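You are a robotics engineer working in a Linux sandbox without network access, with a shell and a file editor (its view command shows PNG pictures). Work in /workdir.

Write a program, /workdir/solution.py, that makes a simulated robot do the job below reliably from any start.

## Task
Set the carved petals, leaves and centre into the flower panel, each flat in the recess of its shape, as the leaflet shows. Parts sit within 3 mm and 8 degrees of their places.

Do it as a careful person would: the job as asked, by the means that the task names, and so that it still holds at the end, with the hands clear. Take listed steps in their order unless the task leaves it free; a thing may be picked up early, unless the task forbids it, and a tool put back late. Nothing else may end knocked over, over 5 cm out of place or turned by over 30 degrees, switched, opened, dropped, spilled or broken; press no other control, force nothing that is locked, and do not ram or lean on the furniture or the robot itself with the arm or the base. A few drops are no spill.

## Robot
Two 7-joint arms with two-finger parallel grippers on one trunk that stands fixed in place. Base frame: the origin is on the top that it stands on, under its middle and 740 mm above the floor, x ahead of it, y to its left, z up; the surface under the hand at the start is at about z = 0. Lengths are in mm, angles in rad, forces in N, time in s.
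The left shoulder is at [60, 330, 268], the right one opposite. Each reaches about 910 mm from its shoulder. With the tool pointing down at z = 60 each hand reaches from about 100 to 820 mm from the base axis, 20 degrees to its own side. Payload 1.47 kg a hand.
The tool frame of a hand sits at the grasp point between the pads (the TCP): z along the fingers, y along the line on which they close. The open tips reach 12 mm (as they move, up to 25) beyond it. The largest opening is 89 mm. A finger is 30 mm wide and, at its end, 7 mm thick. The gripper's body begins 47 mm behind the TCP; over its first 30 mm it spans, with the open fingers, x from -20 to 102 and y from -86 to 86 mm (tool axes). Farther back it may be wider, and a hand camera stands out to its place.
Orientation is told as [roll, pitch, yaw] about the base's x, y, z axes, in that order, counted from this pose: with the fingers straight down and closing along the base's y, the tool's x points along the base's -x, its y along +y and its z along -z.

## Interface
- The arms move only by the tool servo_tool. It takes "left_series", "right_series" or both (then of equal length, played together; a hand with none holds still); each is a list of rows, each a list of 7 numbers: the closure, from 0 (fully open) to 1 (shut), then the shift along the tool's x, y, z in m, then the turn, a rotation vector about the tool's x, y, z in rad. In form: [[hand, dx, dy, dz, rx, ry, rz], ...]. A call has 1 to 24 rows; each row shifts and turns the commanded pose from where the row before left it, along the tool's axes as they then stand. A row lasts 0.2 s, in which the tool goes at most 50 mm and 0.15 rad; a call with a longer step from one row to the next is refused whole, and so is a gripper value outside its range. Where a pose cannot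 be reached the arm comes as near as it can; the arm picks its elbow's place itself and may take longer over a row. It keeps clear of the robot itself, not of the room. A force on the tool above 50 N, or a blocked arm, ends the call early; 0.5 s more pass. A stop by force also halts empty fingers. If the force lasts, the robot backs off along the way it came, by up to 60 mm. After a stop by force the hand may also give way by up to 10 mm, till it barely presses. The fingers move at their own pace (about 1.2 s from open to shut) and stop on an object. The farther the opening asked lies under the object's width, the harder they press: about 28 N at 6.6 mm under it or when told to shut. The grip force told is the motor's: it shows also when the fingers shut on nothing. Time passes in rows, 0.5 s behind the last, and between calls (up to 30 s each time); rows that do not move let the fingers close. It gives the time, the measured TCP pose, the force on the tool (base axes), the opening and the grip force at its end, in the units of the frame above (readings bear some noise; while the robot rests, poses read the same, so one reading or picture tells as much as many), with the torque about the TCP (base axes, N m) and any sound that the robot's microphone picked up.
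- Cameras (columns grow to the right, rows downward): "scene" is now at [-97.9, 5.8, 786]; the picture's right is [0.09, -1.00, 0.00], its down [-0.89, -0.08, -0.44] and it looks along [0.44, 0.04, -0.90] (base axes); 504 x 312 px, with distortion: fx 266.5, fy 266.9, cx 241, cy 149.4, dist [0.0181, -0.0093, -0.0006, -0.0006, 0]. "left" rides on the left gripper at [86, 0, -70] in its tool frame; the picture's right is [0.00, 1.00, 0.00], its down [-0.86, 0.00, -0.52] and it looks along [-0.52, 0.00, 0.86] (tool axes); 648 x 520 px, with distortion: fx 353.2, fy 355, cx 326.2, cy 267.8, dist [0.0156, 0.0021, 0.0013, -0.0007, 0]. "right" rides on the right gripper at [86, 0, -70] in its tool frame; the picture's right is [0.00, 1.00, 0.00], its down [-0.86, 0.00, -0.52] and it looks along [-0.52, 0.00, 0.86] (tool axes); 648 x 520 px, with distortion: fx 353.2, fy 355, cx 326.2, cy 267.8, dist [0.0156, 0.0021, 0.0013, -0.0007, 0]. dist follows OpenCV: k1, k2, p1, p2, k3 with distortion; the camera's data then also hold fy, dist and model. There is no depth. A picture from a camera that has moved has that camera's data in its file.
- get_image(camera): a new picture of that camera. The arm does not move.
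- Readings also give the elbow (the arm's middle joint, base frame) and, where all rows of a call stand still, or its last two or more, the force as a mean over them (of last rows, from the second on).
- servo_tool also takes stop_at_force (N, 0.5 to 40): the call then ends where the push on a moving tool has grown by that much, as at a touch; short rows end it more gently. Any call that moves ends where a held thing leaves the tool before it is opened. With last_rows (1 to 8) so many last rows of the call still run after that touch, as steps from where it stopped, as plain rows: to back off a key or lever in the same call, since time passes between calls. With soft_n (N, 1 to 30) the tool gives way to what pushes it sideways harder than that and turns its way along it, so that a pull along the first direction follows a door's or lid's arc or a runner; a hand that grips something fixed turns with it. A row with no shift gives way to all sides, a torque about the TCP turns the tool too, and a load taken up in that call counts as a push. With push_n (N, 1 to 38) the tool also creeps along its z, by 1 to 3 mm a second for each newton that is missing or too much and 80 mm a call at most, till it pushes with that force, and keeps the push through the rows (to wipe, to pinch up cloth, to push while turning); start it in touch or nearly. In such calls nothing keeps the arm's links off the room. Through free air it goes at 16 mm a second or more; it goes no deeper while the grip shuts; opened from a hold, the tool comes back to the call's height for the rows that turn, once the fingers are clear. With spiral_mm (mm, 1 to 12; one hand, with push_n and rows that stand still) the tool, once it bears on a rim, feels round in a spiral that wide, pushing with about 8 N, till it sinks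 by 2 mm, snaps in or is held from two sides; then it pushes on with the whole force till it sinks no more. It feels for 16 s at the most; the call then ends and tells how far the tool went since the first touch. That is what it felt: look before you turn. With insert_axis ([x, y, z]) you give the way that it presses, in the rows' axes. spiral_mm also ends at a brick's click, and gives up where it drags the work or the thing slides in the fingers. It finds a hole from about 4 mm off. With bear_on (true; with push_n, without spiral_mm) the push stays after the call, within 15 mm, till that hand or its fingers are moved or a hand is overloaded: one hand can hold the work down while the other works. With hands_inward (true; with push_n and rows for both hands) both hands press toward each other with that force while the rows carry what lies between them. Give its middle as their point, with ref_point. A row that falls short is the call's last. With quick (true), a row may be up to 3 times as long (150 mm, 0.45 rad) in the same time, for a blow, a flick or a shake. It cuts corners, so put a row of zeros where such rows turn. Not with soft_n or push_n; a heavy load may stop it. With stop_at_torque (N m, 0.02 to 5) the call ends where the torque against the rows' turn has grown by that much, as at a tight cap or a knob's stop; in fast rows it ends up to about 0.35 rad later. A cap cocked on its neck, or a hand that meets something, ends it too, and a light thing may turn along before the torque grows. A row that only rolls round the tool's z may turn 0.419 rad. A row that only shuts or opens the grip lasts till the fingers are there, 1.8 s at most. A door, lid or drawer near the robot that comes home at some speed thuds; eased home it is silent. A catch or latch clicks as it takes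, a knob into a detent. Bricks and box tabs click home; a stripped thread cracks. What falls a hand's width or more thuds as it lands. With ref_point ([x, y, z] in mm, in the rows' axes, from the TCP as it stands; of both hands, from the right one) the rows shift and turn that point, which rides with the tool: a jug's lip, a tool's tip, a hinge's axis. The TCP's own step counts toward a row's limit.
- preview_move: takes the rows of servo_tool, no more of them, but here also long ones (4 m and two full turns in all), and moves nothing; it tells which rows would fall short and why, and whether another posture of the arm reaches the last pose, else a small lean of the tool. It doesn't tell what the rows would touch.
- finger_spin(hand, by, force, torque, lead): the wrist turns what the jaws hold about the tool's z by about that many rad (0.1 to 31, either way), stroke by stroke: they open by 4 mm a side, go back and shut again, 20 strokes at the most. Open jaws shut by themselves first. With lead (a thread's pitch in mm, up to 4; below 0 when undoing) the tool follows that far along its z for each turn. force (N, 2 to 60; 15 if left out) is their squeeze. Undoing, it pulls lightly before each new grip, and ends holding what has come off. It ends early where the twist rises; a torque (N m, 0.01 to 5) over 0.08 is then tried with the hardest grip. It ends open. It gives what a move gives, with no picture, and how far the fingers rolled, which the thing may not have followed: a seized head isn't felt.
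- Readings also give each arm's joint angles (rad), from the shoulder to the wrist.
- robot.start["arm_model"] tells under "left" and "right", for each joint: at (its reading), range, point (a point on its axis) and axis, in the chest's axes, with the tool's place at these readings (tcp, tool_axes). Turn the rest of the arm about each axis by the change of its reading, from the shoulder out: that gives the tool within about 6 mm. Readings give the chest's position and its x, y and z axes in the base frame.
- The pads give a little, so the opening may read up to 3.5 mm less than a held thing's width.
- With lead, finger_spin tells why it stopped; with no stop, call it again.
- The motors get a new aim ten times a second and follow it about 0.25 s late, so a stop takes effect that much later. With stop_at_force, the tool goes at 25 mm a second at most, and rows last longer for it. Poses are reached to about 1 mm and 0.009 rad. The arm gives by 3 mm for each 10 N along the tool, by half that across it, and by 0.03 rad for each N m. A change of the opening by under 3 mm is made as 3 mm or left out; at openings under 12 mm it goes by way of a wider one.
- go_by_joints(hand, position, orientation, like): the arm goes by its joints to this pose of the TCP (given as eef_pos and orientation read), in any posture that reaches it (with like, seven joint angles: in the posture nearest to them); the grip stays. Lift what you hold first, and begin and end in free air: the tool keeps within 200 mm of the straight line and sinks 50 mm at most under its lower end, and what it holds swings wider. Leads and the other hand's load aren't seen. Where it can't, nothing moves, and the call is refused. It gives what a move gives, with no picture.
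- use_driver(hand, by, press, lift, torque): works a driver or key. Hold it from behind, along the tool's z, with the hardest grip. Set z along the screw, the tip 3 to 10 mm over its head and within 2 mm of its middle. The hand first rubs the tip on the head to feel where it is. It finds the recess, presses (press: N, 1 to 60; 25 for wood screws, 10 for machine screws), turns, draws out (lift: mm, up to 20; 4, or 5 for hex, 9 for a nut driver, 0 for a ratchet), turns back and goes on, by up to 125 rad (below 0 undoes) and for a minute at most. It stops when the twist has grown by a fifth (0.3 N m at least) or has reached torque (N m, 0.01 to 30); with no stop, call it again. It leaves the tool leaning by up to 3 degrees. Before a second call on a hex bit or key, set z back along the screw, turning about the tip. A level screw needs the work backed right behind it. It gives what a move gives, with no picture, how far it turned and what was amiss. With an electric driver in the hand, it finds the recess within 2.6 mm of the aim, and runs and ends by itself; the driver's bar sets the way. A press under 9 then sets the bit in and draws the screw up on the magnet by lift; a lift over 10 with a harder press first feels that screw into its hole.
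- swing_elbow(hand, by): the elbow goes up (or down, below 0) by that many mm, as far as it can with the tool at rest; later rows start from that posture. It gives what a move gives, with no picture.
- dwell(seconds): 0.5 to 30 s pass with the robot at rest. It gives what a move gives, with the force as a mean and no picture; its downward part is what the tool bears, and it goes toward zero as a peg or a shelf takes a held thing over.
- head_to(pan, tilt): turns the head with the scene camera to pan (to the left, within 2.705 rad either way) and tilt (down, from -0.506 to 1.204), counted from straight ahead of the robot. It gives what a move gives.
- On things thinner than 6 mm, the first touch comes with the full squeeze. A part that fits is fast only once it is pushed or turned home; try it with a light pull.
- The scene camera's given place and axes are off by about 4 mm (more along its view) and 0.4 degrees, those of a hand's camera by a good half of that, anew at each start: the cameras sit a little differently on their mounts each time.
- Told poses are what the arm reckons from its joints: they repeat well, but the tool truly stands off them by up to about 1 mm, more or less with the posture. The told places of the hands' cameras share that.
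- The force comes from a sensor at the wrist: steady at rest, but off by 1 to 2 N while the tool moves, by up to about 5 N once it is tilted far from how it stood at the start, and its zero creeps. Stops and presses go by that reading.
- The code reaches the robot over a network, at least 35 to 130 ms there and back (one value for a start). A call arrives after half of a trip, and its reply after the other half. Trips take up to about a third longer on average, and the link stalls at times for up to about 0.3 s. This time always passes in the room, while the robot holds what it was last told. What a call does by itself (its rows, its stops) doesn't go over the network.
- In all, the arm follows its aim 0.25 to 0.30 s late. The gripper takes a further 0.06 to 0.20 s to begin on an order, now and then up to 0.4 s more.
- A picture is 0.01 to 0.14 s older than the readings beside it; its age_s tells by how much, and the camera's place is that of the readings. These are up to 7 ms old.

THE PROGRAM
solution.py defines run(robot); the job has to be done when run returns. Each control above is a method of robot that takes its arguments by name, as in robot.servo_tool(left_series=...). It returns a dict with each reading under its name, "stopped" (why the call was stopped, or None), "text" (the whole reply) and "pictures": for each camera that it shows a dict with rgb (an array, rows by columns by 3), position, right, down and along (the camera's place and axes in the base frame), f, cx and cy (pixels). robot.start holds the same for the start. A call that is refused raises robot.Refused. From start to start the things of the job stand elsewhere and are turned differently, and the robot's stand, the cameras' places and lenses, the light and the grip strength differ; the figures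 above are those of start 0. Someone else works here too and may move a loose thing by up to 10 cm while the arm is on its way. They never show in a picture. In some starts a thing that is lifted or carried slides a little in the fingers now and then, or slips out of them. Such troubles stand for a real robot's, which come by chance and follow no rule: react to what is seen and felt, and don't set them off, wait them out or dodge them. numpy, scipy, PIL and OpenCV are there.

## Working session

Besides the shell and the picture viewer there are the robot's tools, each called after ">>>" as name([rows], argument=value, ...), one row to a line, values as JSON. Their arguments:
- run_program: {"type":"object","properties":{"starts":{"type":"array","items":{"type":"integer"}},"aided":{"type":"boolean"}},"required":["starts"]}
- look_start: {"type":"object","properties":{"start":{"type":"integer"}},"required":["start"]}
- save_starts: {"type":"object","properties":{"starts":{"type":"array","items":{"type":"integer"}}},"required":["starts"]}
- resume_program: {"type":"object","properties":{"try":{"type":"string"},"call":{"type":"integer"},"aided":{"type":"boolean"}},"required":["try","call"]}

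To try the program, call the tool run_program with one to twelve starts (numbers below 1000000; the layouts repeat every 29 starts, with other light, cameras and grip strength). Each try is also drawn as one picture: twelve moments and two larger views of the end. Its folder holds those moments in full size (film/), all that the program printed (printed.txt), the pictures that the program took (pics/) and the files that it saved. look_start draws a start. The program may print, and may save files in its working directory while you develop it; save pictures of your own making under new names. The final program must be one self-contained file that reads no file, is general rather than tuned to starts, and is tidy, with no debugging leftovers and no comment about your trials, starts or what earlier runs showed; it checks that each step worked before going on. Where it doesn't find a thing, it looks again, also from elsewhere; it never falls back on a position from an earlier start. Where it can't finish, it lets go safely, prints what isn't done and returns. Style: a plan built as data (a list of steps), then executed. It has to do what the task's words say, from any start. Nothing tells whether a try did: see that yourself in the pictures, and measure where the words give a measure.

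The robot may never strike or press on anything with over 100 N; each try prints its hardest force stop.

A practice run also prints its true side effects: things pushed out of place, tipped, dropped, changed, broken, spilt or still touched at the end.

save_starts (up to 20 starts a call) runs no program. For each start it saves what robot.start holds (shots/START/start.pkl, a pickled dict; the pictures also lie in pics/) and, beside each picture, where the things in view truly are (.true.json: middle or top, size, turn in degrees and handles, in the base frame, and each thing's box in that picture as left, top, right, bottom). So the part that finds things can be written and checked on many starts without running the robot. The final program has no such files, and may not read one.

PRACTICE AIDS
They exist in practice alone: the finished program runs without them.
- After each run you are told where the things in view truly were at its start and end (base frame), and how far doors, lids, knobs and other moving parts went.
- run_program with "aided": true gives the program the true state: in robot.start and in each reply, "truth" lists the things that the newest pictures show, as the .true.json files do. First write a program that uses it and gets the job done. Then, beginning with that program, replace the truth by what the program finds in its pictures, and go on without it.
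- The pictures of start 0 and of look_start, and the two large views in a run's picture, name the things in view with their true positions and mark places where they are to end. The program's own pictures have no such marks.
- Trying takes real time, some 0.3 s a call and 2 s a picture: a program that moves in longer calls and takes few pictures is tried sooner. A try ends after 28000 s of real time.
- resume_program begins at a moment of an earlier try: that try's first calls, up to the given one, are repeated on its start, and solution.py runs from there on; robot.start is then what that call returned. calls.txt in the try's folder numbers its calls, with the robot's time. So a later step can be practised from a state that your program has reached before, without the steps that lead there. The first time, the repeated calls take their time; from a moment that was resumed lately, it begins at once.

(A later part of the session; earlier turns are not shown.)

View /workdir/dev/scenes0.png

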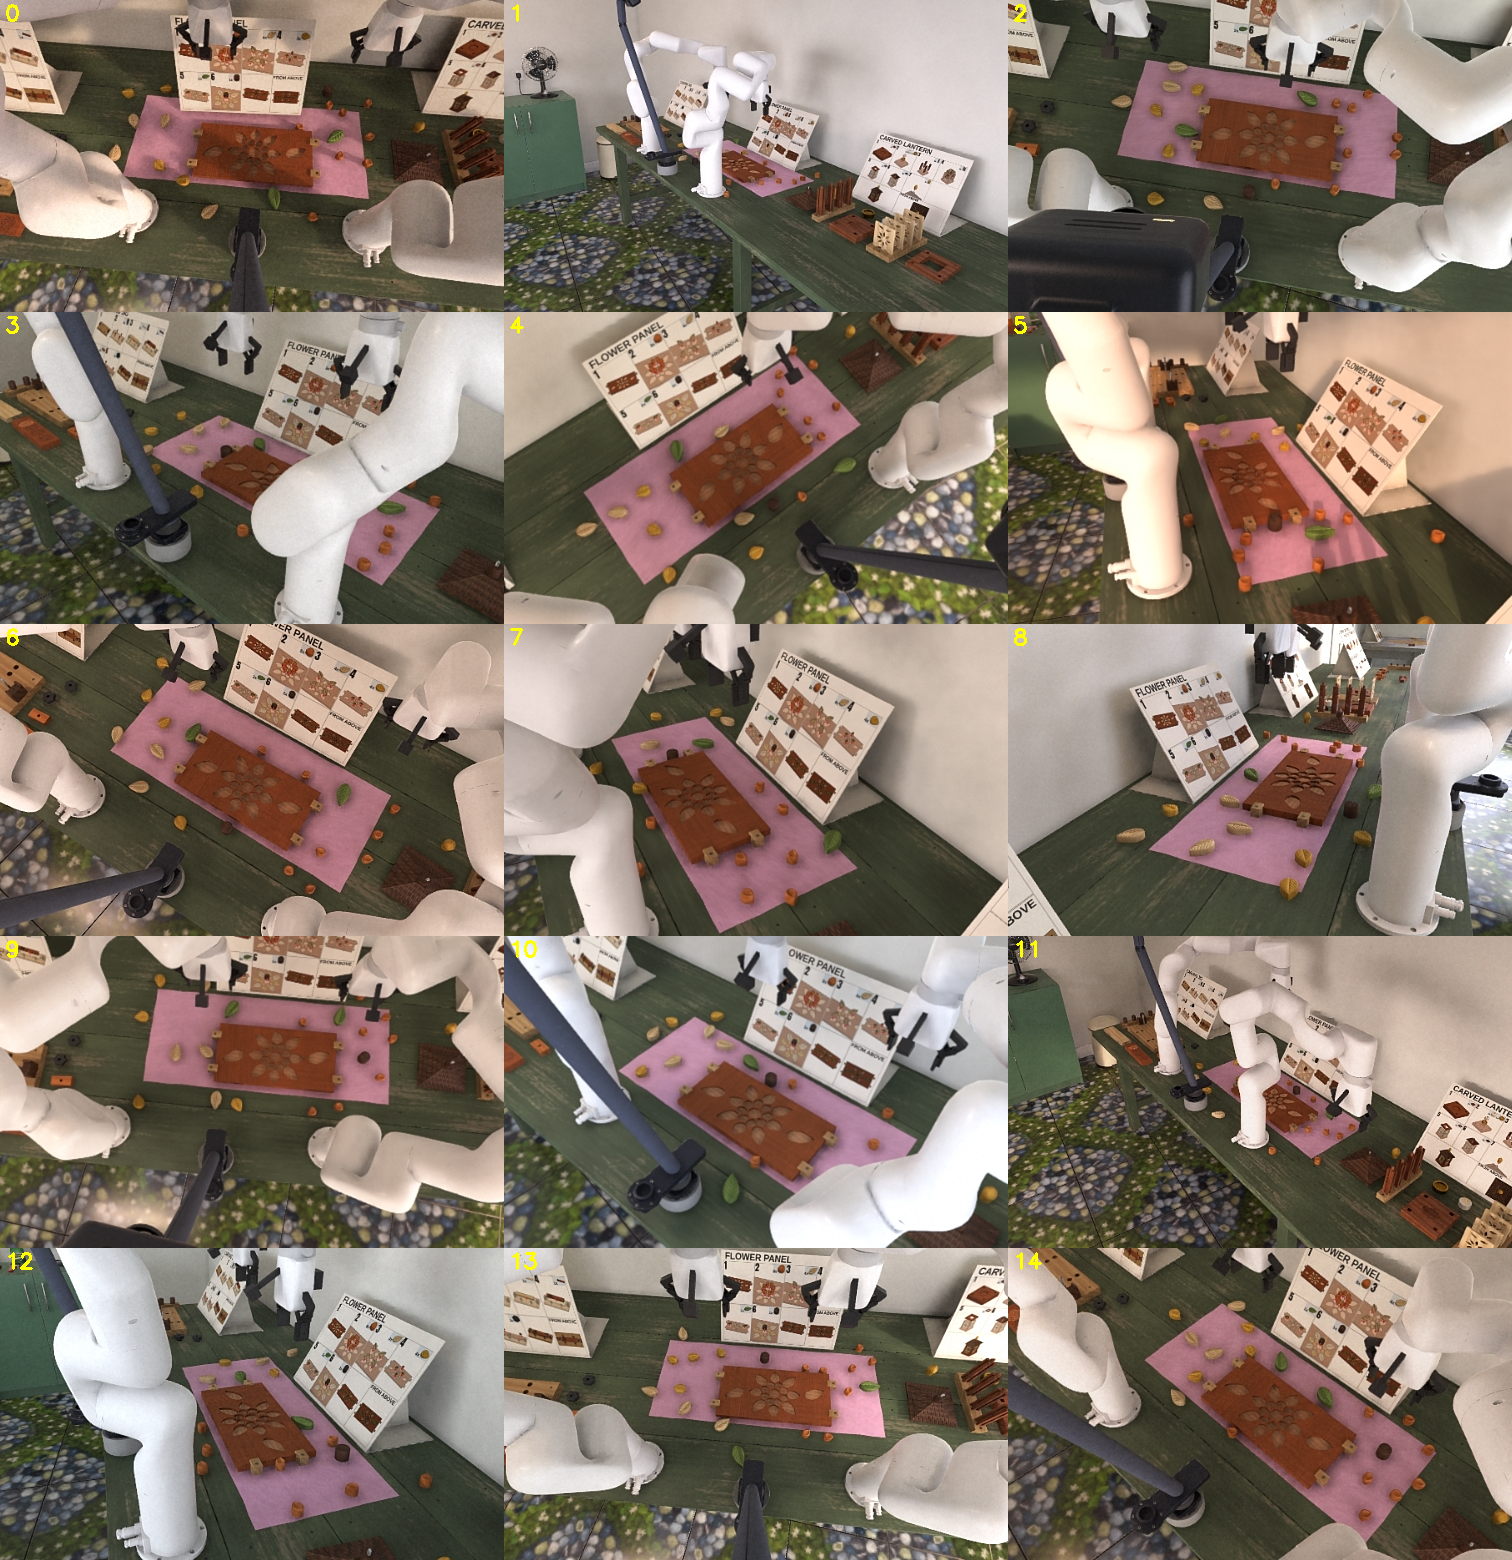

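View /workdir/dev/scenes1.png

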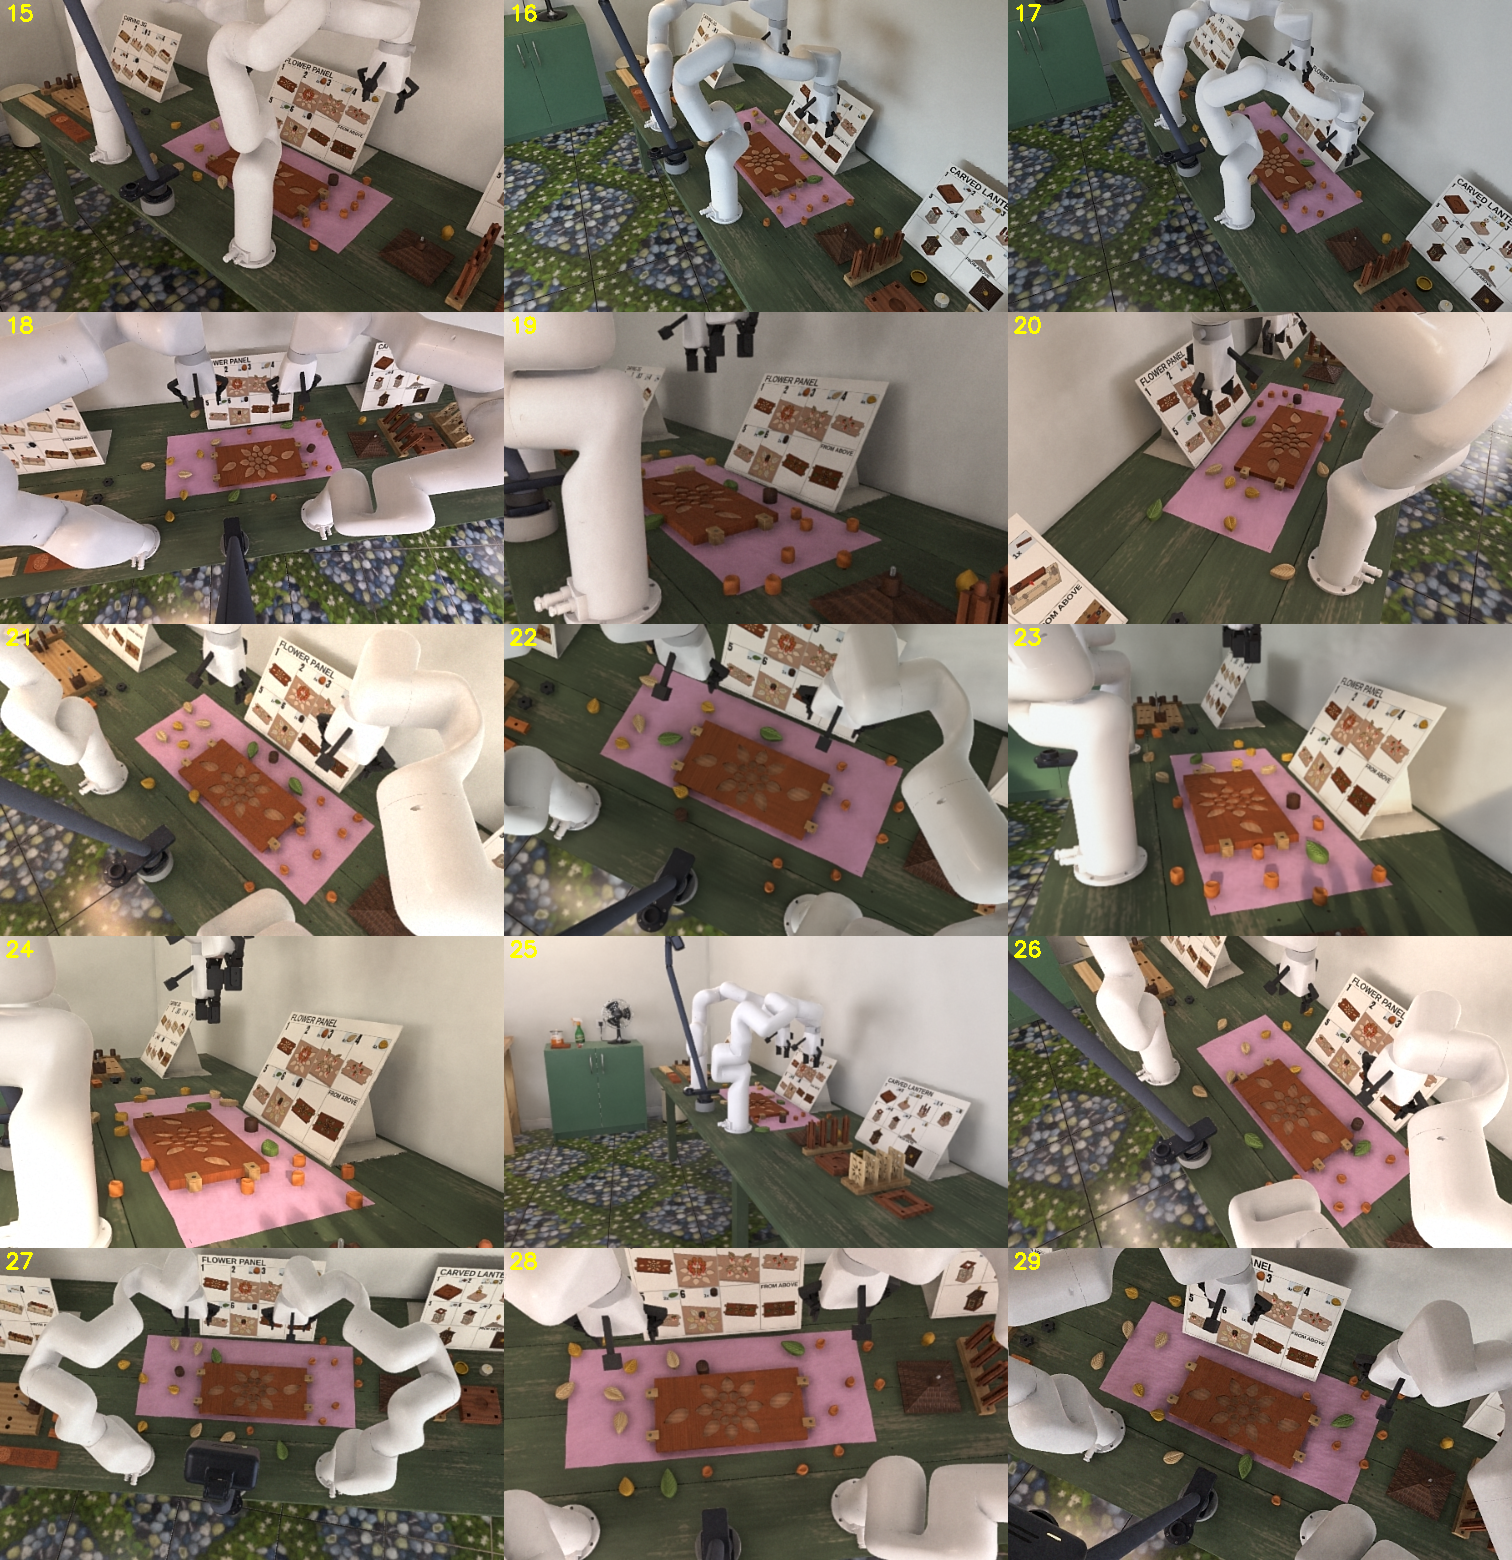

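```bash
cd /workdir; cat > dev/tr.py <<'E'
import json,collections,numpy as np
allp=collections.defaultdict(list)
for s in range(40):
    T={}
    for c in ['scene','left','right']:
        d=json.load(open(f'shots/{s}/pics/000_{c}.true.json'))
        for t in d['things']: T[(t['name'],tuple(t['centre']))]=t
        keys=set(d.keys())
    print(s,keys,dict(collections.Counter(k[0] for k in T)))
    for k,t in T.items(): allp[k[0]].append(t)
for n,l in allp.items():
    c=np.array([t['centre'] for t in l])
    print(n,len(l),c.min(0),c.max(0),set(tuple(t['size']) for t in l),set(t['tilt'] for t in l), set(k for t in l for k in t))
E
python3 dev/tr.py
```

```text
0 {'things', 'time_s'} {'round petal': 8, 'long petal': 4, 'short petal': 4}
1 {'things', 'time_s'} {'round petal': 8, 'long petal': 3, 'short petal': 4, 'carved leaf': 1}
2 {'things', 'time_s'} {'round petal': 8, 'long petal': 4, 'short petal': 4}
3 {'things', 'time_s'} {'round petal': 8, 'long petal': 4, 'short petal': 4}
4 {'things', 'time_s'} {'round petal': 8, 'long petal': 4, 'short petal': 4}
5 {'things', 'time_s'} {'round petal': 8, 'long petal': 3, 'short petal': 4, 'carved leaf': 1}
6 {'things', 'time_s'} {'round petal': 8, 'long petal': 4, 'short petal': 4}
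7 {'things', 'time_s'} {'round petal': 8, 'long petal': 2, 'short petal': 4, 'carved leaf': 2}
8 {'things', 'time_s'} {'round petal': 7, 'long petal': 4, 'short petal': 4, 'carved leaf': 1}
9 {'things', 'time_s'} {'round petal': 8, 'long petal': 4, 'short petal': 4}
10 {'things', 'time_s'} {'round petal': 5, 'long petal': 4, 'short petal': 3, 'carved leaf': 2, 'flower centre': 1, 'flower panel leaflet': 1}
11 {'things', 'time_s'} {'round petal': 8, 'long petal': 3, 'short petal': 3, 'carved leaf': 2}
12 {'things', 'time_s'} {'round petal': 8, 'long petal': 3, 'short petal': 2, 'carved leaf': 2, 'flower centre': 1}
13 {'things', 'time_s'} {'round petal': 8, 'long petal': 4, 'short petal': 4}
14 {'things', 'time_s'} {'round petal': 8, 'long petal': 4, 'short petal': 4}
15 {'things', 'time_s'} {'round petal': 8, 'long petal': 4, 'short petal': 4}
16 {'things', 'time_s'} {'round petal': 8, 'long petal': 3, 'short petal': 2, 'carved leaf': 2, 'flower centre': 1}
17 {'things', 'time_s'} {'round petal': 8, 'long petal': 3, 'short petal': 3, 'carved leaf': 2}
18 {'things', 'time_s'} {'round petal': 8, 'long petal': 4, 'short petal': 4}
19 {'things', 'time_s'} {'round petal': 8, 'long petal': 2, 'short petal': 3, 'carved leaf': 2, 'flower centre': 1}
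20 {'things', 'time_s'} {'round petal': 8, 'long petal': 3, 'short petal': 3, 'carved leaf': 2}
21 {'things', 'time_s'} {'round petal': 8, 'long petal': 4, 'short petal': 4}
22 {'things', 'time_s'} {'round petal': 8, 'long petal': 4, 'short petal': 4}
23 {'things', 'time_s'} {'round petal': 8, 'long petal': 4, 'short petal': 4}
24 {'things', 'time_s'} {'round petal': 7, 'long petal': 4, 'short petal': 4, 'carved leaf': 1}
25 {'things', 'time_s'} {'round petal': 5, 'long petal': 3, 'short petal': 1, 'carved leaf': 2, 'flower centre': 1, 'flower panel leaflet': 1, 'bud finial': 1, 'lantern roof': 1, 'grooved post': 1}
26 {'things', 'time_s'} {'round petal': 7, 'long petal': 4, 'short petal': 4, 'carved leaf': 1}
27 {'things', 'time_s'} {'round petal': 8, 'long petal': 4, 'short petal': 4}
28 {'things', 'time_s'} {'round petal': 8, 'long petal': 4, 'short petal': 4}
29 {'things', 'time_s'} {'round petal': 8, 'long petal': 4, 'short petal': 4}
30 {'things', 'time_s'} {'round petal': 6, 'long petal': 3, 'short petal': 4, 'carved leaf': 1, 'flower centre': 1, 'flower panel leaflet': 1}
31 {'things', 'time_s'} {'round petal': 8, 'long petal': 4, 'short petal': 3, 'carved leaf': 1}
32 {'things', 'time_s'} {'round petal': 8, 'long petal': 4, 'short petal': 4}
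33 {'things', 'time_s'} {'round petal': 8, 'long petal': 4, 'short petal': 3, 'carved leaf': 1}
34 {'things', 'time_s'} {'round petal': 8, 'long petal': 3, 'short petal': 4, 'carved leaf': 1}
35 {'things', 'time_s'} {'round petal': 6, 'long petal': 4, 'short petal': 3, 'carved leaf': 2, 'flower centre': 1}
36 {'things', 'time_s'} {'round petal': 8, 'long petal': 4, 'short petal': 4}
37 {'things', 'time_s'} {'round petal': 8, 'long petal': 4, 'short petal': 4}
38 {'things', 'time_s'} {'round petal': 8, 'long petal': 4, 'short petal': 3, 'carved leaf': 1}
39 {'things', 'time_s'} {'round petal': 8, 'long petal': 4, 'short petal': 4}
round petal 307 [  66. -583.   10.] [653.  51.  10.] {(26.0, 23.0, 21.0)} {0} {'foot_top_z', 'name', 'box', 'tilt', 'centre', 'size', 'yaw'}
long petal 146 [  31. -197.    8.] [644. 448.   8.] {(56.0, 32.0, 17.0)} {0} {'foot_top_z', 'name', 'box', 'tilt', 'centre', 'size', 'yaw'}
short petal 144 [  87. -210.    8.] [671. 472.   8.] {(42.0, 32.0, 17.0)} {0} {'foot_top_z', 'name', 'box', 'tilt', 'centre', 'size', 'yaw'}
carved leaf 30 [  78. -418.    8.] [544. 367.   8.] {(68.0, 36.0, 17.0)} {0} {'foot_top_z', 'name', 'box', 'tilt', 'centre', 'size', 'yaw'}
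flower centre 7 [ 165. -321.   16.] [474. 105.  16.] {(33.0, 33.0, 32.0)} {0} {'foot_top_z', 'name', 'box', 'tilt', 'centre', 'size', 'yaw'}
flower panel leaflet 3 [ 571. -154.  133.] [619.   0. 133.] {(420.0, 193.0, 265.0)} {0} {'foot_top_z', 'name', 'box', 'tilt', 'centre', 'size', 'yaw'}
bud finial 1 [ 419. -590.   23.] [ 419. -590.   23.] {(29.0, 29.0, 45.0)} {0} {'foot_top_z', 'name', 'box', 'tilt', 'centre', 'size', 'yaw'}
lantern roof 1 [ 289. -562.   39.] [ 289. -562.   39.] {(142.0, 142.0, 77.0)} {0} {'foot_top_z', 'name', 'box', 'tilt', 'centre', 'size', 'yaw'}
grooved post 1 [ 387. -690.   74.] [ 387. -690.   74.] {(22.0, 22.0, 135.0)} {0} {'foot_top_z', 'name', 'tilt', 'centre', 'size', 'yaw'}
```

View /workdir/shots/1/pics/000_left.png

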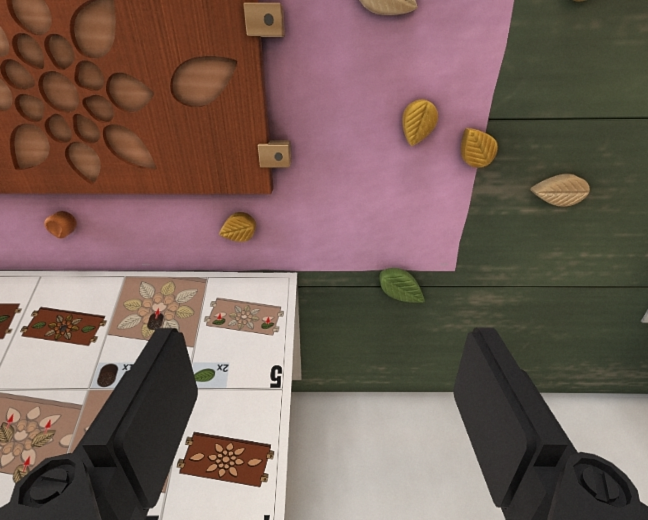

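```bash
cd /workdir; cat > dev/tr2.py <<'E'
import json,collections,numpy as np,pickle
for s in range(40):
    d=pickle.load(open(f'shots/{s}/start.pkl','rb'))
    am=d['arm_model']
    T=json.load(open(f'shots/{s}/pics/000_scene.true.json'))['things']
    sl=np.array(am['left']['point'][0][:2]); sr=np.array(am['right']['point'][0][:2])
    c=np.array([t['centre'][:2] for t in T if 'petal' in t['name'] or 'carved leaf' in t['name'] or 'centre' in t['name']])
    D=np.linalg.norm(c[:,None]-c[None],axis=2)+np.eye(len(c))*999
    print(s,sl,sr,'minL %.0f minR %.0f minO %.0f mind %.0f'%(np.linalg.norm(c-sl,axis=1).min(),np.linalg.norm(c-sr,axis=1).min(),np.linalg.norm(c,axis=1).min(),D.min()), c.min(0),c.max(0), d['left_joint angles'], d['right_joint angles'])
E
python3 dev/tr2.py; python3 -c "import matplotlib; print(matplotlib.__version__)"; python3 -c "import cv2,scipy,numpy; print(cv2.__version__,scipy.__version__,numpy.__version__)"; pip list 2>/dev/null | head -40; free -g
```

```text
0 [ 60. 330.] [  60. -330.] minL 147 minR 150 minO 138 mind 53 [  77. -386.] [505. 472.] [0.988, -0.159, -0.476, 2.1, -0.079, 1.185, -2.595] [1.363, -0.463, -1.127, 2.159, -0.443, 1.225, -2.704]
1 [ 60. 330.] [  60. -330.] minL 177 minR 81 minO 181 mind 58 [  90. -480.] [566. 345.] [0.761, -0.274, -0.108, 2.1, -0.031, 1.316, -2.477] [1.356, -0.644, -0.801, 2.194, -0.45, 1.442, -2.414]
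2 [ 60. 330.] [  60. -330.] minL 123 minR 169 minO 135 mind 48 [ 106. -402.] [512. 385.] [1.375, -0.887, -0.784, 2.264, -0.579, 1.592, -2.34] [0.733, -0.218, -0.058, 2.11, -0.016, 1.251, -2.463]
3 [ 60. 330.] [  60. -330.] minL 128 minR 170 minO 170 mind 58 [ 138. -387.] [568. 439.] [0.67, -0.278, -0.258, 2.246, -0.079, 1.164, -2.691] [1.37, -0.606, -0.838, 2.238, -0.449, 1.361, -2.412]
4 [ 60. 330.] [  60. -330.] minL 130 minR 212 minO 156 mind 64 [ 100. -371.] [528. 448.] [-0.424, -0.284, -0.429, 2.176, -0.124, 1.229, 2.346] [0.848, -0.312, -0.194, 2.042, -0.059, 1.407, -2.47]
5 [ 60. 330.] [  60. -330.] minL 168 minR 160 minO 234 mind 52 [ 140. -408.] [653. 367.] [0.906, -0.663, -0.504, 2.18, -0.3, 1.562, -2.641] [0.81, -0.279, -0.148, 2.007, -0.042, 1.41, -2.47]
6 [ 60. 330.] [  60. -330.] minL 158 minR 116 minO 149 mind 70 [ 141. -429.] [538. 399.] [1.264, -0.312, -0.733, 2.093, -0.216, 1.29, -2.525] [1.869, -0.672, -1.532, 1.806, -0.684, 1.41, -2.663]
7 [ 60. 330.] [  60. -330.] minL 146 minR 141 minO 212 mind 70 [ 128. -407.] [570. 419.] [0.672, -0.333, -0.271, 2.178, -0.091, 1.286, -2.7] [1.077, -0.579, -0.428, 2.187, -0.23, 1.496, -2.41]
8 [ 60. 330.] [  60. -330.] minL 174 minR 177 minO 209 mind 49 [ 138. -365.] [579. 363.] [0.567, -0.159, 0.129, 1.997, 0.021, 1.302, -2.45] [1.333, -0.482, -1.052, 2.187, -0.438, 1.239, -2.656]
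9 [ 60. 330.] [  60. -330.] minL 113 minR 120 minO 169 mind 66 [ 144. -512.] [559. 290.] [0.567, -0.127, 0.15, 1.887, 0.019, 1.381, -2.429] [1.218, -0.752, -0.984, 2.288, -0.62, 1.374, -2.618]
10 [ 60. 330.] [  60. -330.] minL 139 minR 243 minO 118 mind 60 [  78. -377.] [517. 438.] [0.487, -0.08, 0.028, 2.089, 0.002, 1.131, -2.628] [1.332, -0.518, -1.012, 2.192, -0.456, 1.276, -2.616]
11 [ 60. 330.] [  60. -330.] minL 140 minR 110 minO 105 mind 56 [  31. -583.] [531. 257.] [0.49, 0.178, 0.236, 1.475, -0.042, 1.492, -2.414] [-1.398, -0.267, -0.019, 2.072, -0.005, 1.337, 1.726]
12 [ 60. 330.] [  60. -330.] minL 217 minR 196 minO 190 mind 54 [ 155. -341.] [619. 400.] [1.41, -0.82, -0.801, 2.215, -0.557, 1.566, -2.34] [0.852, -0.272, -0.188, 2.143, -0.052, 1.265, -2.457]
13 [ 60. 330.] [  60. -330.] minL 204 minR 169 minO 230 mind 63 [ 191. -392.] [556. 372.] [1.075, -0.473, -0.41, 2.135, -0.183, 1.447, -2.414] [1.03, -0.475, -0.379, 2.126, -0.169, 1.464, -2.433]
14 [ 60. 330.] [  60. -330.] minL 160 minR 207 minO 217 mind 65 [ 188. -367.] [551. 468.] [0.682, -0.304, -0.262, 2.129, -0.08, 1.306, -2.688] [1.363, -0.618, -0.836, 2.248, -0.456, 1.36, -2.412]
15 [ 60. 330.] [  60. -330.] minL 148 minR 166 minO 173 mind 50 [ 133. -443.] [534. 318.] [0.468, -0.075, 0.051, 2.079, 0.005, 1.138, -2.623] [-1.084, -0.251, 0.761, 1.946, 0.176, 1.381, 2.768]
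16 [ 60. 330.] [  60. -330.] minL 262 minR 163 minO 181 mind 69 [ 159. -520.] [595. 282.] [0.157, 0.18, 0.464, 1.491, -0.08, 1.489, -2.519] [-1.031, -0.579, 0.639, 2.224, 0.337, 1.41, 2.609]
17 [ 60. 330.] [  60. -330.] minL 127 minR 180 minO 168 mind 62 [ 124. -478.] [525. 258.] [0.188, 0.4, 0.466, 1.417, -0.182, 1.367, -2.482] [-1.093, -0.445, 0.703, 2.314, 0.305, 1.192, 2.595]
18 [ 60. 330.] [  60. -330.] minL 124 minR 180 minO 232 mind 53 [ 138. -490.] [644. 332.] [0.567, -0.143, 0.14, 1.906, 0.021, 1.379, -2.44] [1.309, -0.726, -0.773, 2.25, -0.485, 1.471, -2.416]
19 [ 60. 330.] [  60. -330.] minL 261 minR 98 minO 225 mind 56 [ 126. -428.] [519. 390.] [0.712, -0.145, -0.208, 2.016, -0.031, 1.265, -2.625] [1.04, -0.511, -0.396, 2.176, -0.19, 1.443, -2.429]
20 [ 60. 330.] [  60. -330.] minL 122 minR 147 minO 179 mind 56 [ 166. -412.] [567. 391.] [0.661, -0.386, -0.286, 2.222, -0.11, 1.293, -2.716] [1.435, -0.45, -0.89, 2.185, -0.361, 1.274, -2.433]
21 [ 60. 330.] [  60. -330.] minL 134 minR 132 minO 226 mind 69 [ 137. -390.] [622. 380.] [0.77, -0.3, -0.126, 2.082, -0.038, 1.356, -2.485] [1.332, -0.688, -0.745, 2.122, -0.445, 1.562, -2.426]
22 [ 60. 330.] [  60. -330.] minL 203 minR 127 minO 226 mind 60 [  91. -426.] [583. 441.] [1.059, -0.351, -0.375, 2.075, -0.129, 1.396, -2.416] [1.422, -0.483, -0.857, 2.14, -0.368, 1.347, -2.431]
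23 [ 60. 330.] [  60. -330.] minL 127 minR 133 minO 185 mind 73 [ 148. -514.] [563. 304.] [0.845, -0.276, -0.176, 1.979, -0.049, 1.435, -2.461] [1.073, -0.595, -0.424, 2.173, -0.232, 1.524, -2.412]
24 [ 60. 330.] [  60. -330.] minL 145 minR 146 minO 214 mind 72 [ 143. -397.] [541. 431.] [0.686, -0.218, -0.239, 2.178, -0.056, 1.175, -2.667] [1.054, -0.396, -0.38, 2.068, -0.145, 1.445, -2.421]
25 [ 60. 330.] [  60. -330.] minL 181 minR 113 minO 144 mind 71 [ 105. -429.] [529. 263.] [0.482, 0.059, 0.143, 1.895, -0.009, 1.189, -2.513] [1.321, -0.616, -0.984, 2.19, -0.515, 1.354, -2.59]
26 [ 60. 330.] [  60. -330.] minL 166 minR 163 minO 180 mind 70 [ 123. -433.] [671. 399.] [0.709, -0.143, -0.209, 2.063, -0.031, 1.218, -2.63] [1.239, -0.826, -0.733, 2.306, -0.517, 1.522, -2.424]
27 [ 60. 330.] [  60. -330.] minL 106 minR 170 minO 150 mind 75 [ 147. -421.] [537. 421.] [0.695, -0.206, -0.23, 2.117, -0.051, 1.225, -2.656] [1.456, -0.29, -0.899, 2.107, -0.239, 1.229, -2.482]
28 [ 60. 330.] [  60. -330.] minL 156 minR 136 minO 171 mind 75 [ 154. -439.] [548. 360.] [1.065, -0.405, -0.393, 2.105, -0.154, 1.417, -2.416] [1.288, -0.777, -0.7, 2.136, -0.471, 1.641, -2.428]
29 [ 60. 330.] [  60. -330.] minL 147 minR 150 minO 138 mind 53 [  77. -386.] [505. 472.] [0.724, -0.211, -0.045, 1.944, -0.009, 1.408, -2.459] [1.236, -0.894, -0.681, 2.239, -0.517, 1.66, -2.424]
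30 [ 60. 330.] [  60. -330.] minL 177 minR 238 minO 166 mind 58 [ 142. -480.] [566. 345.] [1.058, -0.358, -0.37, 2.019, -0.127, 1.459, -2.421] [1.347, -0.635, -0.768, 2.124, -0.426, 1.51, -2.428]
31 [ 60. 330.] [  60. -330.] minL 217 minR 169 minO 135 mind 48 [ 119. -402.] [512. 385.] [1.4, -0.838, -0.742, 2.126, -0.531, 1.684, -2.358] [0.328, 0.044, 0.19, 1.644, -0.01, 1.452, -2.621]
32 [ 60. 330.] [  60. -330.] minL 128 minR 170 minO 170 mind 58 [ 138. -387.] [568. 439.] [0.681, -0.298, -0.262, 2.155, -0.08, 1.276, -2.688] [1.408, -0.522, -0.852, 2.169, -0.394, 1.351, -2.424]
33 [ 60. 330.] [  60. -330.] minL 130 minR 212 minO 161 mind 64 [ 145. -371.] [528. 448.] [0.649, -0.4, -0.274, 2.152, -0.108, 1.375, -2.724] [0.808, -0.281, -0.15, 2.012, -0.042, 1.407, -2.47]
34 [ 60. 330.] [  60. -330.] minL 168 minR 160 minO 234 mind 52 [ 140. -408.] [653. 367.] [1.391, -0.771, -0.859, 2.313, -0.564, 1.422, -2.347] [0.759, -0.236, -0.087, 2.053, -0.021, 1.323, -2.463]
35 [ 60. 330.] [  60. -330.] minL 158 minR 216 minO 206 mind 74 [ 164. -429.] [538. 399.] [0.7, -0.15, -0.216, 2.133, -0.035, 1.157, -2.641] [1.403, -0.534, -0.862, 2.208, -0.412, 1.323, -2.419]
36 [ 60. 330.] [  60. -330.] minL 146 minR 142 minO 152 mind 70 [ 103. -407.] [570. 419.] [0.677, -0.237, -0.248, 2.231, -0.063, 1.141, -2.679] [1.073, -0.613, -0.436, 2.234, -0.244, 1.477, -2.409]
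37 [ 60. 330.] [  60. -330.] minL 174 minR 97 minO 209 mind 49 [  86. -365.] [579. 363.] [0.846, -0.272, -0.183, 2.112, -0.052, 1.297, -2.457] [1.299, -0.757, -0.707, 2.129, -0.464, 1.63, -2.429]
38 [ 60. 330.] [  60. -330.] minL 301 minR 120 minO 169 mind 66 [ 163. -512.] [559. 290.] [0.567, -0.134, 0.147, 1.932, 0.019, 1.342, -2.436] [1.234, -0.904, -0.674, 2.232, -0.515, 1.676, -2.426]
39 [ 60. 330.] [  60. -330.] minL 139 minR 133 minO 100 mind 74 [  87. -377.] [517. 438.] [1.304, -0.234, -0.784, 2.161, -0.18, 1.154, -2.534] [1.08, -0.553, -0.426, 2.166, -0.218, 1.489, -2.412]
4.12.0 1.16.1 2.3.5
               total        used        free      shared  buff/cache   available
Mem:               3           0           3           0           0           3
Swap:              0           0           0Traceback (most recent call last):
  File "<string>", line 1, in <module>
    import matplotlib; print(matplotlib.__version__)
    ^^^^^^^^^^^^^^^^^
ModuleNotFoundError: No module named 'matplotlib'
```

```bash
cd /workdir; cat > dev/lib0.py <<'E'
import numpy as np, pickle, time
from scipy.spatial.transform import Rotation as Rot
R0=np.diag([-1.,1,-1])
def rot_of(rpy): return Rot.from_euler('xyz',rpy).as_matrix()@R0
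def pose(r,h): return np.array(r[h+'_eef_pos'],float),rot_of(r[h+'_orientation'])
def rows_to(p,R,p1,R1,g,step=45,turn=0.14):
    rv=Rot.from_matrix(R.T@R1).as_rotvec()
    n=int(max(1,np.ceil(np.linalg.norm(p1-p)/step),np.ceil(np.linalg.norm(rv)/turn)))
    rows=[];d=(p1-p)/n;dR=Rot.from_rotvec(rv/n).as_matrix()
    for i in range(n):
        rows.append([g,*(R.T@d/1000),*(rv/n)]);R=R@dR
    return [[float(x) for x in r] for r in rows]
class B:
    def __init__(s,robot):
        s.robot=robot;s.r=robot.start;s.g={'left':0,'right':0};s.n=0
    def go(s,h,p1,rpy,g=None,step=45,**k):
        if g is not None: s.g[h]=g
        p,R=pose(s.r,h)
        R1=rot_of(rpy) if np.shape(rpy)==(3,) else rpy
        rows=rows_to(p,R,np.array(p1,float),R1,s.g[h],step)
        for i in range(0,len(rows),24):
            s.r=s.robot.servo_tool(**{h+'_series':rows[i:i+24]},**k)
            if s.r['stopped']: print('STOP',s.r['stopped']);break
        print(h,'goal',np.round(p1,1),'got',s.r[h+'_eef_pos'],s.r[h+'_orientation'],s.r[h+'_joint angles'],'F',s.r[h+'_force'],'w',s.r[h+'_gripper_width'],'t',s.r['clock'],list(s.r['pictures']))
        return s.r
    def grip(s,h,g):
        s.g[h]=g
        s.r=s.robot.servo_tool(**{h+'_series':[[g,0,0,0,0,0,0]]})
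        print('grip',g,s.r[h+'_gripper_width'],s.r[h+'_grasp_force'],s.r[h+'_eef_pos'],s.r[h+'_force'],s.r['clock'])
    def pic(s,h,name=None):
        r=s.robot.get_image(camera=h)
        s.n+=1
        d=dict(r['pictures'][h]);d['reading']={k:v for k,v in s.r.items() if k!='pictures'};d['truth']=r.get('truth')
        pickle.dump(d,open(f'{name or "p%03d"%s.n}.pkl','wb'))
        return r
E
cat dev/lib0.py > solution.py; cat >> solution.py <<'E'
def run(robot):
    b=B(robot)
    r=b.go('right',[330,-350,260],[0,0,0])
    print(r['text']); print(r.keys())
    t=0.545
    b.go('left',[250,30,260],[0,0,0])
    r=b.pic('left'); print(r['text'],r.keys())
    b.go('left',[330,0,200],[0,-0.5,0]); b.pic('left')
    b.go('left',[330,0,150],[0,0,0]); b.pic('left')
    b.go('left',[300,0,90],[0,0,0]); b.pic('left')
    b.go('left',[300,0,130],[0,t,0]); b.pic('left')
    b.go('left',[300,70,90],[0,t,0]); b.pic('left')
    b.go('left',[300,-70,90],[0,t,0]); b.pic('left')
    b.go('left',[270,0,130],[0,0,-1.57]); b.pic('left')
    print(robot.preview_move(left_series=[[0,0,0,0,0,0,2.0],[0,0,0,0,0,0,2.0],[0,0.5,0,0,0,0,0]]))
    print(robot.preview_move(left_series=[[0,0,0,0,0,0,-2.0],[0,0,0,0,0,0,-2.0]]))
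    for g in [0.3,0.5,0.6,0.7,0.8,1.0]:
        b.grip('left',g); b.pic('left')
E
```

```text
(no output)
```

>>> run_program(starts=[0], aided=true)

```text
start 0: the program ran to its end; ended at 22 s after 31 calls; force stops 0; side effects: none; picture: runs/004_start0/film.png
truly, at the start (base frame, mm): round petal middle [505.0, -386.0, 10.0], turned 164.0 degrees; round petal middle [370.0, -375.0, 10.0], turned -71.0 degrees; round petal middle [291.0, -273.0, 10.0], turned 165.0 degrees; round petal middle [384.0, -146.0, 10.0], turned 59.0 degrees; round petal middle [273.0, -358.0, 10.0], turned 59.0 degrees; round petal middle [88.0, -183.0, 10.0], turned 59.0 degrees; round petal middle [460.0, -295.0, 10.0], turned -177.0 degrees; round petal middle [486.0, -249.0, 10.0], turned 176.0 degrees; long petal middle [77.0, 115.0, 8.0], turned -46.0 degrees; long petal middle [235.0, 447.0, 8.0], turned 2.0 degrees; long petal middle [357.0, 418.0, 8.0], turned -155.0 degrees; long petal middle [367.0, 314.0, 8.0], turned 177.0 degrees; short petal middle [503.0, 338.0, 8.0], turned 98.0 degrees; short petal middle [471.0, 472.0, 8.0], turned 92.0 degrees; short petal middle [163.0, 213.0, 8.0], turned 103.0 degrees; short petal middle [203.0, 294.0, 8.0], turned -126.0 degrees
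truly, at the end (base frame, mm): round petal middle [505.0, -386.0, 10.0], turned 164.0 degrees; round petal middle [370.0, -375.0, 10.0], turned -71.0 degrees; round petal middle [291.0, -273.0, 10.0], turned 165.0 degrees; round petal middle [384.0, -146.0, 10.0], turned 59.0 degrees; round petal middle [273.0, -358.0, 10.0], turned 59.0 degrees; round petal middle [88.0, -183.0, 10.0], turned 59.0 degrees; round petal middle [460.0, -295.0, 10.0], turned -177.0 degrees; round petal middle [486.0, -249.0, 10.0], turned 176.0 degrees; long petal middle [77.0, 115.0, 8.0], turned -46.0 degrees; long petal middle [357.0, 418.0, 8.0], turned -155.0 degrees; long petal middle [367.0, 314.0, 8.0], turned 177.0 degrees; short petal middle [503.0, 338.0, 8.0], turned 98.0 degrees; short petal middle [471.0, 472.0, 8.0], turned 92.0 degrees; short petal middle [163.0, 213.0, 8.0], turned 103.0 degrees; short petal middle [203.0, 294.0, 8.0], turned -126.0 degrees; carved leaf middle [134.0, -71.0, 8.0], turned -167.0 degrees
0, 23.0, 21.0], 'yaw': 164.0, 'tilt': 0, 'foot_top_z': [0.0, 21.0]}, {'name': 'round petal', 'centre': [370.0, -375.0, 10.0], 'size': [26.0, 23.0, 21.0], 'yaw': -71.0, 'tilt': 0, 'foot_top_z': [0.0, 21.0]}, {'name': 'round petal', 'centre': [291.0, -273.0, 10.0], 'size': [26.0, 23.0, 21.0], 'yaw': 165.0, 'tilt': 0, 'foot_top_z': [0.0, 21.0]}, {'name': 'round petal', 'centre': [384.0, -146.0, 10.0], 'size': [26.0, 23.0, 21.0], 'yaw': 59.0, 'tilt': 0, 'foot_top_z': [0.0, 21.0]}, {'name': 'round petal', 'centre': [273.0, -358.0, 10.0], 'size': [26.0, 23.0, 21.0], 'yaw': 59.0, 'tilt': 0, 'foot_top_z': [0.0, 21.0]}, {'name': 'round petal', 'centre': [88.0, -183.0, 10.0], 'size': [26.0, 23.0, 21.0], 'yaw': 59.0, 'tilt': 0, 'foot_top_z': [0.0, 21.0]}, {'name':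 'round petal', 'centre': [460.0, -295.0, 10.0], 'size': [26.0, 23.0, 21.0], 'yaw': -177.0, 'tilt': 0, 'foot_top_z': [0.0, 21.0]}, {'name': 'round petal', 'centre': [486.0, -249.0, 10.0], 'size': [26.0, 23.0, 21.0], 'yaw': 176.0, 'tilt': 0, 'foot_top_z': [0.0, 21.0]}, {'name': 'long petal', 'centre': [77.0, 115.0, 8.0], 'size': [56.0, 32.0, 17.0], 'yaw': -46.0, 'tilt': 0, 'foot_top_z': [0.0, 17.0]}, {'name': 'long petal', 'centre': [235.0, 447.0, 8.0], 'size': [56.0, 32.0, 17.0], 'yaw': 2.0, 'tilt': 0, 'foot_top_z': [0.0, 17.0]}, {'name': 'long petal', 'centre': [357.0, 418.0, 8.0], 'size': [56.0, 32.0, 17.0], 'yaw': -155.0, 'tilt': 0, 'foot_top_z': [0.0, 17.0]}, {'name': 'long petal', 'centre': [367.0, 314.0, 8.0], 'size': [56.0, 32.0, 17.0], 'yaw': 177.0, 'tilt': 0, 'foot_top_z': [0.0, 17.0]}, {'name': 'short petal', 'centre': [503.0, 338.0, 8.0], 'size': [42.0, 32.0, 17.0], 'yaw': 98.0, 'tilt': 0, 'foot_top_z': [0.0, 17.0]}, {'name': 'short petal', 'centre': [471.0, 472.0, 8.0], 'size': [42.0, 32.0, 17.0], 'yaw': 92.0, 'tilt': 0, 'foot_top_z': [0.0, 17.0]}, {'name': 'short petal', 'centre': [163.0, 213.0, 8.0], 'size': [42.0, 32.0, 17.0], 'yaw': 103.0, 'tilt': 0, 'foot_top_z': [0.0, 17.0]}, {'name': 'short petal', 'centre': [203.0, 294.0, 8.0], 'size': [42.0, 32.0, 17.0], 'yaw': -126.0, 'tilt': 0, 'foot_top_z': [0.0, 17.0]}], 'pictures': {}}
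grip 0.3 62.0 0.1 [269.9, -0.5, 129.7] [0.2, -0.3, -0.1] 16.1
grip 0.5 44.8 0.1 [269.9, -0.4, 129.6] [0.3, -0.2, 0.2] 17.3
grip 0.6 36.0 0.1 [269.8, -0.4, 129.6] [0.3, -0.4, -0.3] 18.3
grip 0.7 26.7 0.2 [269.8, -0.4, 129.6] [0.2, -0.3, 0.0] 19.6
grip 0.8 18.1 0.1 [269.8, -0.4, 129.5] [0.1, -0.3, -0.2] 20.6
grip 1.0 0.0 22.1 [269.8, -0.4, 129.5] [0.1, -0.4, -0.1] 21.9
```

```bash
cd /workdir; ls runs/004_start0 runs/004_start0/pics | head -80; cut -c1-900 runs/004_start0/printed.txt | head -70; head -5 runs/004_start0/calls.txt | cut -c1-300
```

```text
runs/004_start0:
calls.txt
film
film.png
p001.pkl
p002.pkl
p003.pkl
p004.pkl
p005.pkl
p006.pkl
p007.pkl
p008.pkl
p009.pkl
p010.pkl
p011.pkl
p012.pkl
p013.pkl
p014.pkl
pics
printed.txt
solution.py

runs/004_start0/pics:
000_left.json
000_left.png
000_right.json
000_right.png
000_scene.json
000_scene.png
003_left.json
003_left.png
005_left.json
005_left.png
008_left.json
008_left.png
010_left.json
010_left.png
012_left.json
012_left.png
014_left.json
014_left.png
017_left.json
017_left.png
019_left.json
019_left.png
023_left.json
023_left.png
026_left.json
026_left.png
028_left.json
028_left.png
030_left.json
030_left.png
032_left.json
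032_left.png
034_left.json
034_left.png
right goal [ 330 -350  260] got [330.0, -350.7, 259.8] [0.0, -0.007, 0.0] [0.909, -1.021, -0.679, 2.527, -0.569, 1.52, -2.604] F [0.6, -0.2, 0.7] w 88.8 t 1.4 []
clock: 1.4
left_eef_pos: [444.1, 129.3, 260.2]
left_orientation: [0.0, 0.0, 0.0]
left_force: [0.3, -0.4, -0.1]
left_torque: [0.06, 0.04, 0.0]
left_gripper_width: 88.8
left_grasp_force: 0.2
left_joint angles: [0.988, -0.159, -0.476, 2.1, -0.079, 1.185, -2.595]
left_elbow: [80.1, 342.7, 564.9]
right_eef_pos: [330.0, -350.7, 259.8]
right_orientation: [0.0, -0.007, 0.0]
right_force: [0.6, -0.2, 0.7]
right_torque: [0.03, 0.09, -0.01]
right_gripper_width: 88.8
right_grasp_force: 0.1
right_joint angles: [0.909, -1.021, -0.679, 2.527, -0.569, 1.52, -2.604]
right_elbow: [-54.0, -530.0, 455.9]
right joints allow a turn about the tool's z of: [6.283, -1.396]
chest position: [-0.1, 0.1, 268.1]
chest axes: [[1.0, -0.0001, 0.0], [0.0001, 1.0, 0.0], [0.0, 0.0, 1.0]]
head pan, tilt: [0.094, 1.117]
dict_keys(['stopped', 'text', 'clock', 'left_eef_pos', 'left_orientation', 'left_force', 'left_torque', 'left_gripper_width', 'left_grasp_force', 'left_joint angles', 'left_elbow', 'right_eef_pos', 'right_orientation', 'right_force', 'right_torque', 'right_gripper_width', 'right_grasp_force', 'right_joint angles', 'right_elbow', "right joints allow a turn about the tool's z of", 'chest position', 'chest axes', 'head pan, tilt', 'truth', 'pictures'])
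left goal [250  30 260] got [249.7, 30.0, 260.6] [0.002, -0.002, 0.0] [1.131, -0.412, -0.106, 2.346, -0.047, 1.206, -2.091] F [0.2, -0.3, 0.1] w 88.8 t 3.1 []
taken dict_keys(['stopped', 'text', 'taken', 'truth', 'pictures'])
left goal [330   0 200] got [330.1, 0.3, 198.9] [-0.002, -0.496, 0.0] [0.967, -0.257, 0.073, 2.498, -0.625, 0.735, -1.667] F [-0.6, -0.2, 0.3] w 88.8 t 4.7 []
left goal [330   0 150] got [330.2, 0.1, 150.8] [0.002, 0.0, 0.0] [1.005, -0.04, -0.119, 2.323, -0.007, 0.86, -2.251] F [0.2, -0.1, 0.3] w 88.8 t 6.1 []
left goal [300   0  90] got [300.2, -0.4, 90.2] [-0.003, -0.002, 0.0] [1.023, 0.026, -0.08, 2.454, 0.003, 0.656, -2.203] F [0.3, -0.2, 0.2] w 88.8 t 7.4 []
left goal [300   0 130] got [299.6, -0.5, 130.2] [0.005, 0.543, 0.004] [0.862, 0.23, -0.119, 2.058, 0.396, 1.3, -2.594] F [0.4, -0.4, -0.3] w 88.8 t 9.0 []
left goal [300  70  90] got [300.2, 70.4, 89.8] [-0.003, 0.546, -0.002] [0.859, 0.182, -0.23, 2.258, 0.379, 1.192, -2.747] F [0.3, 0.1, -0.2] w 88.8 t 10.0 []
left goal [300 -70  90] got [300.6, -69.9, 89.9] [0.002, 0.545, 0.002] [0.963, 0.447, -0.133, 1.876, 0.475, 1.253, -2.559] F [-0.1, 0.1, -0.2] w 88.8 t 11.5 []
left goal [270   0 130] got [269.7, -0.5, 129.9] [0.002, -0.008, -1.572] [-0.663, 0.757, 1.761, 2.416, -0.864, 1.087, -3.058] F [-0.3, -0.4, -0.2] w 88.8 t 14.5 []
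{'stopped': None, 'text': 'left hand would fall short: row 1, 2, 3 (row 1: joint 2, 7 at its end (1 is at the shoulder); short by 1.0 mm and 1.658 rad; no clear posture reaches the last pose from here; it does with the tool turned by [-0.192, -0.175, 0.0] rad about the base axes)', 'left hand would fall short': 'row 1, 2, 3 (row 1: joint 2, 7 at its end (1 is at the shoulder); short by 1.0 mm and 1.658 rad; no clear posture reaches the last pose from here; it does with the tool turned by [-0.192, -0.175, 0.0] rad about the base axes)', 'truth': [{'name': 'round petal', 'centre': [505.0, -386.0, 10.0], 'size': [26.0, 23.0, 21.0], 'yaw': 164.0, 'tilt': 0, 'foot_top_z': [0.0, 21.0]}, {'name': 'round petal', 'centre': [370.0, -375.0, 10.0], 'size': [26.0, 23.0, 21.0], 'yaw': -71.0, 'tilt': 0, 'foot_top_z': [0.0, 21.0]}, {'name': 'round petal', 'centre': [291.0, -273.0, 10.0], 'size': [26.0, 
{'stopped': None, 'text': 'every row is in reach', 'every row is in reach': '', 'truth': [{'name': 'round petal', 'centre': [505.0, -386.0, 10.0], 'size': [26.0, 23.0, 21.0], 'yaw': 164.0, 'tilt': 0, 'foot_top_z': [0.0, 21.0]}, {'name': 'round petal', 'centre': [370.0, -375.0, 10.0], 'size': [26.0, 23.0, 21.0], 'yaw': -71.0, 'tilt': 0, 'foot_top_z': [0.0, 21.0]}, {'name': 'round petal', 'centre': [291.0, -273.0, 10.0], 'size': [26.0, 23.0, 21.0], 'yaw': 165.0, 'tilt': 0, 'foot_top_z': [0.0, 21.0]}, {'name': 'round petal', 'centre': [384.0, -146.0, 10.0], 'size': [26.0, 23.0, 21.0], 'yaw': 59.0, 'tilt': 0, 'foot_top_z': [0.0, 21.0]}, {'name': 'round petal', 'centre': [273.0, -358.0, 10.0], 'size': [26.0, 23.0, 21.0], 'yaw': 59.0, 'tilt': 0, 'foot_top_z': [0.0, 21.0]}, {'name': 'round petal', 'centre': [88.0, -183.0, 10.0], 'size': [26.0, 23.0, 21.0], 'yaw': 59.0, 'tilt': 0, 'foot_top_z':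 
grip 0.3 62.0 0.1 [269.9, -0.5, 129.7] [0.2, -0.3, -0.1] 16.1
grip 0.5 44.8 0.1 [269.9, -0.4, 129.6] [0.3, -0.2, 0.2] 17.3
grip 0.6 36.0 0.1 [269.8, -0.4, 129.6] [0.3, -0.4, -0.3] 18.3
grip 0.7 26.7 0.2 [269.8, -0.4, 129.6] [0.2, -0.3, 0.0] 19.6
grip 0.8 18.1 0.1 [269.8, -0.4, 129.5] [0.1, -0.3, -0.2] 20.6
grip 1.0 0.0 22.1 [269.8, -0.4, 129.5] [0.1, -0.4, -0.1] 21.9
1 1.4 s servo_tool
2 3.1 s servo_tool
3 3.2 s get_image
4 4.7 s servo_tool
5 4.7 s get_image
```

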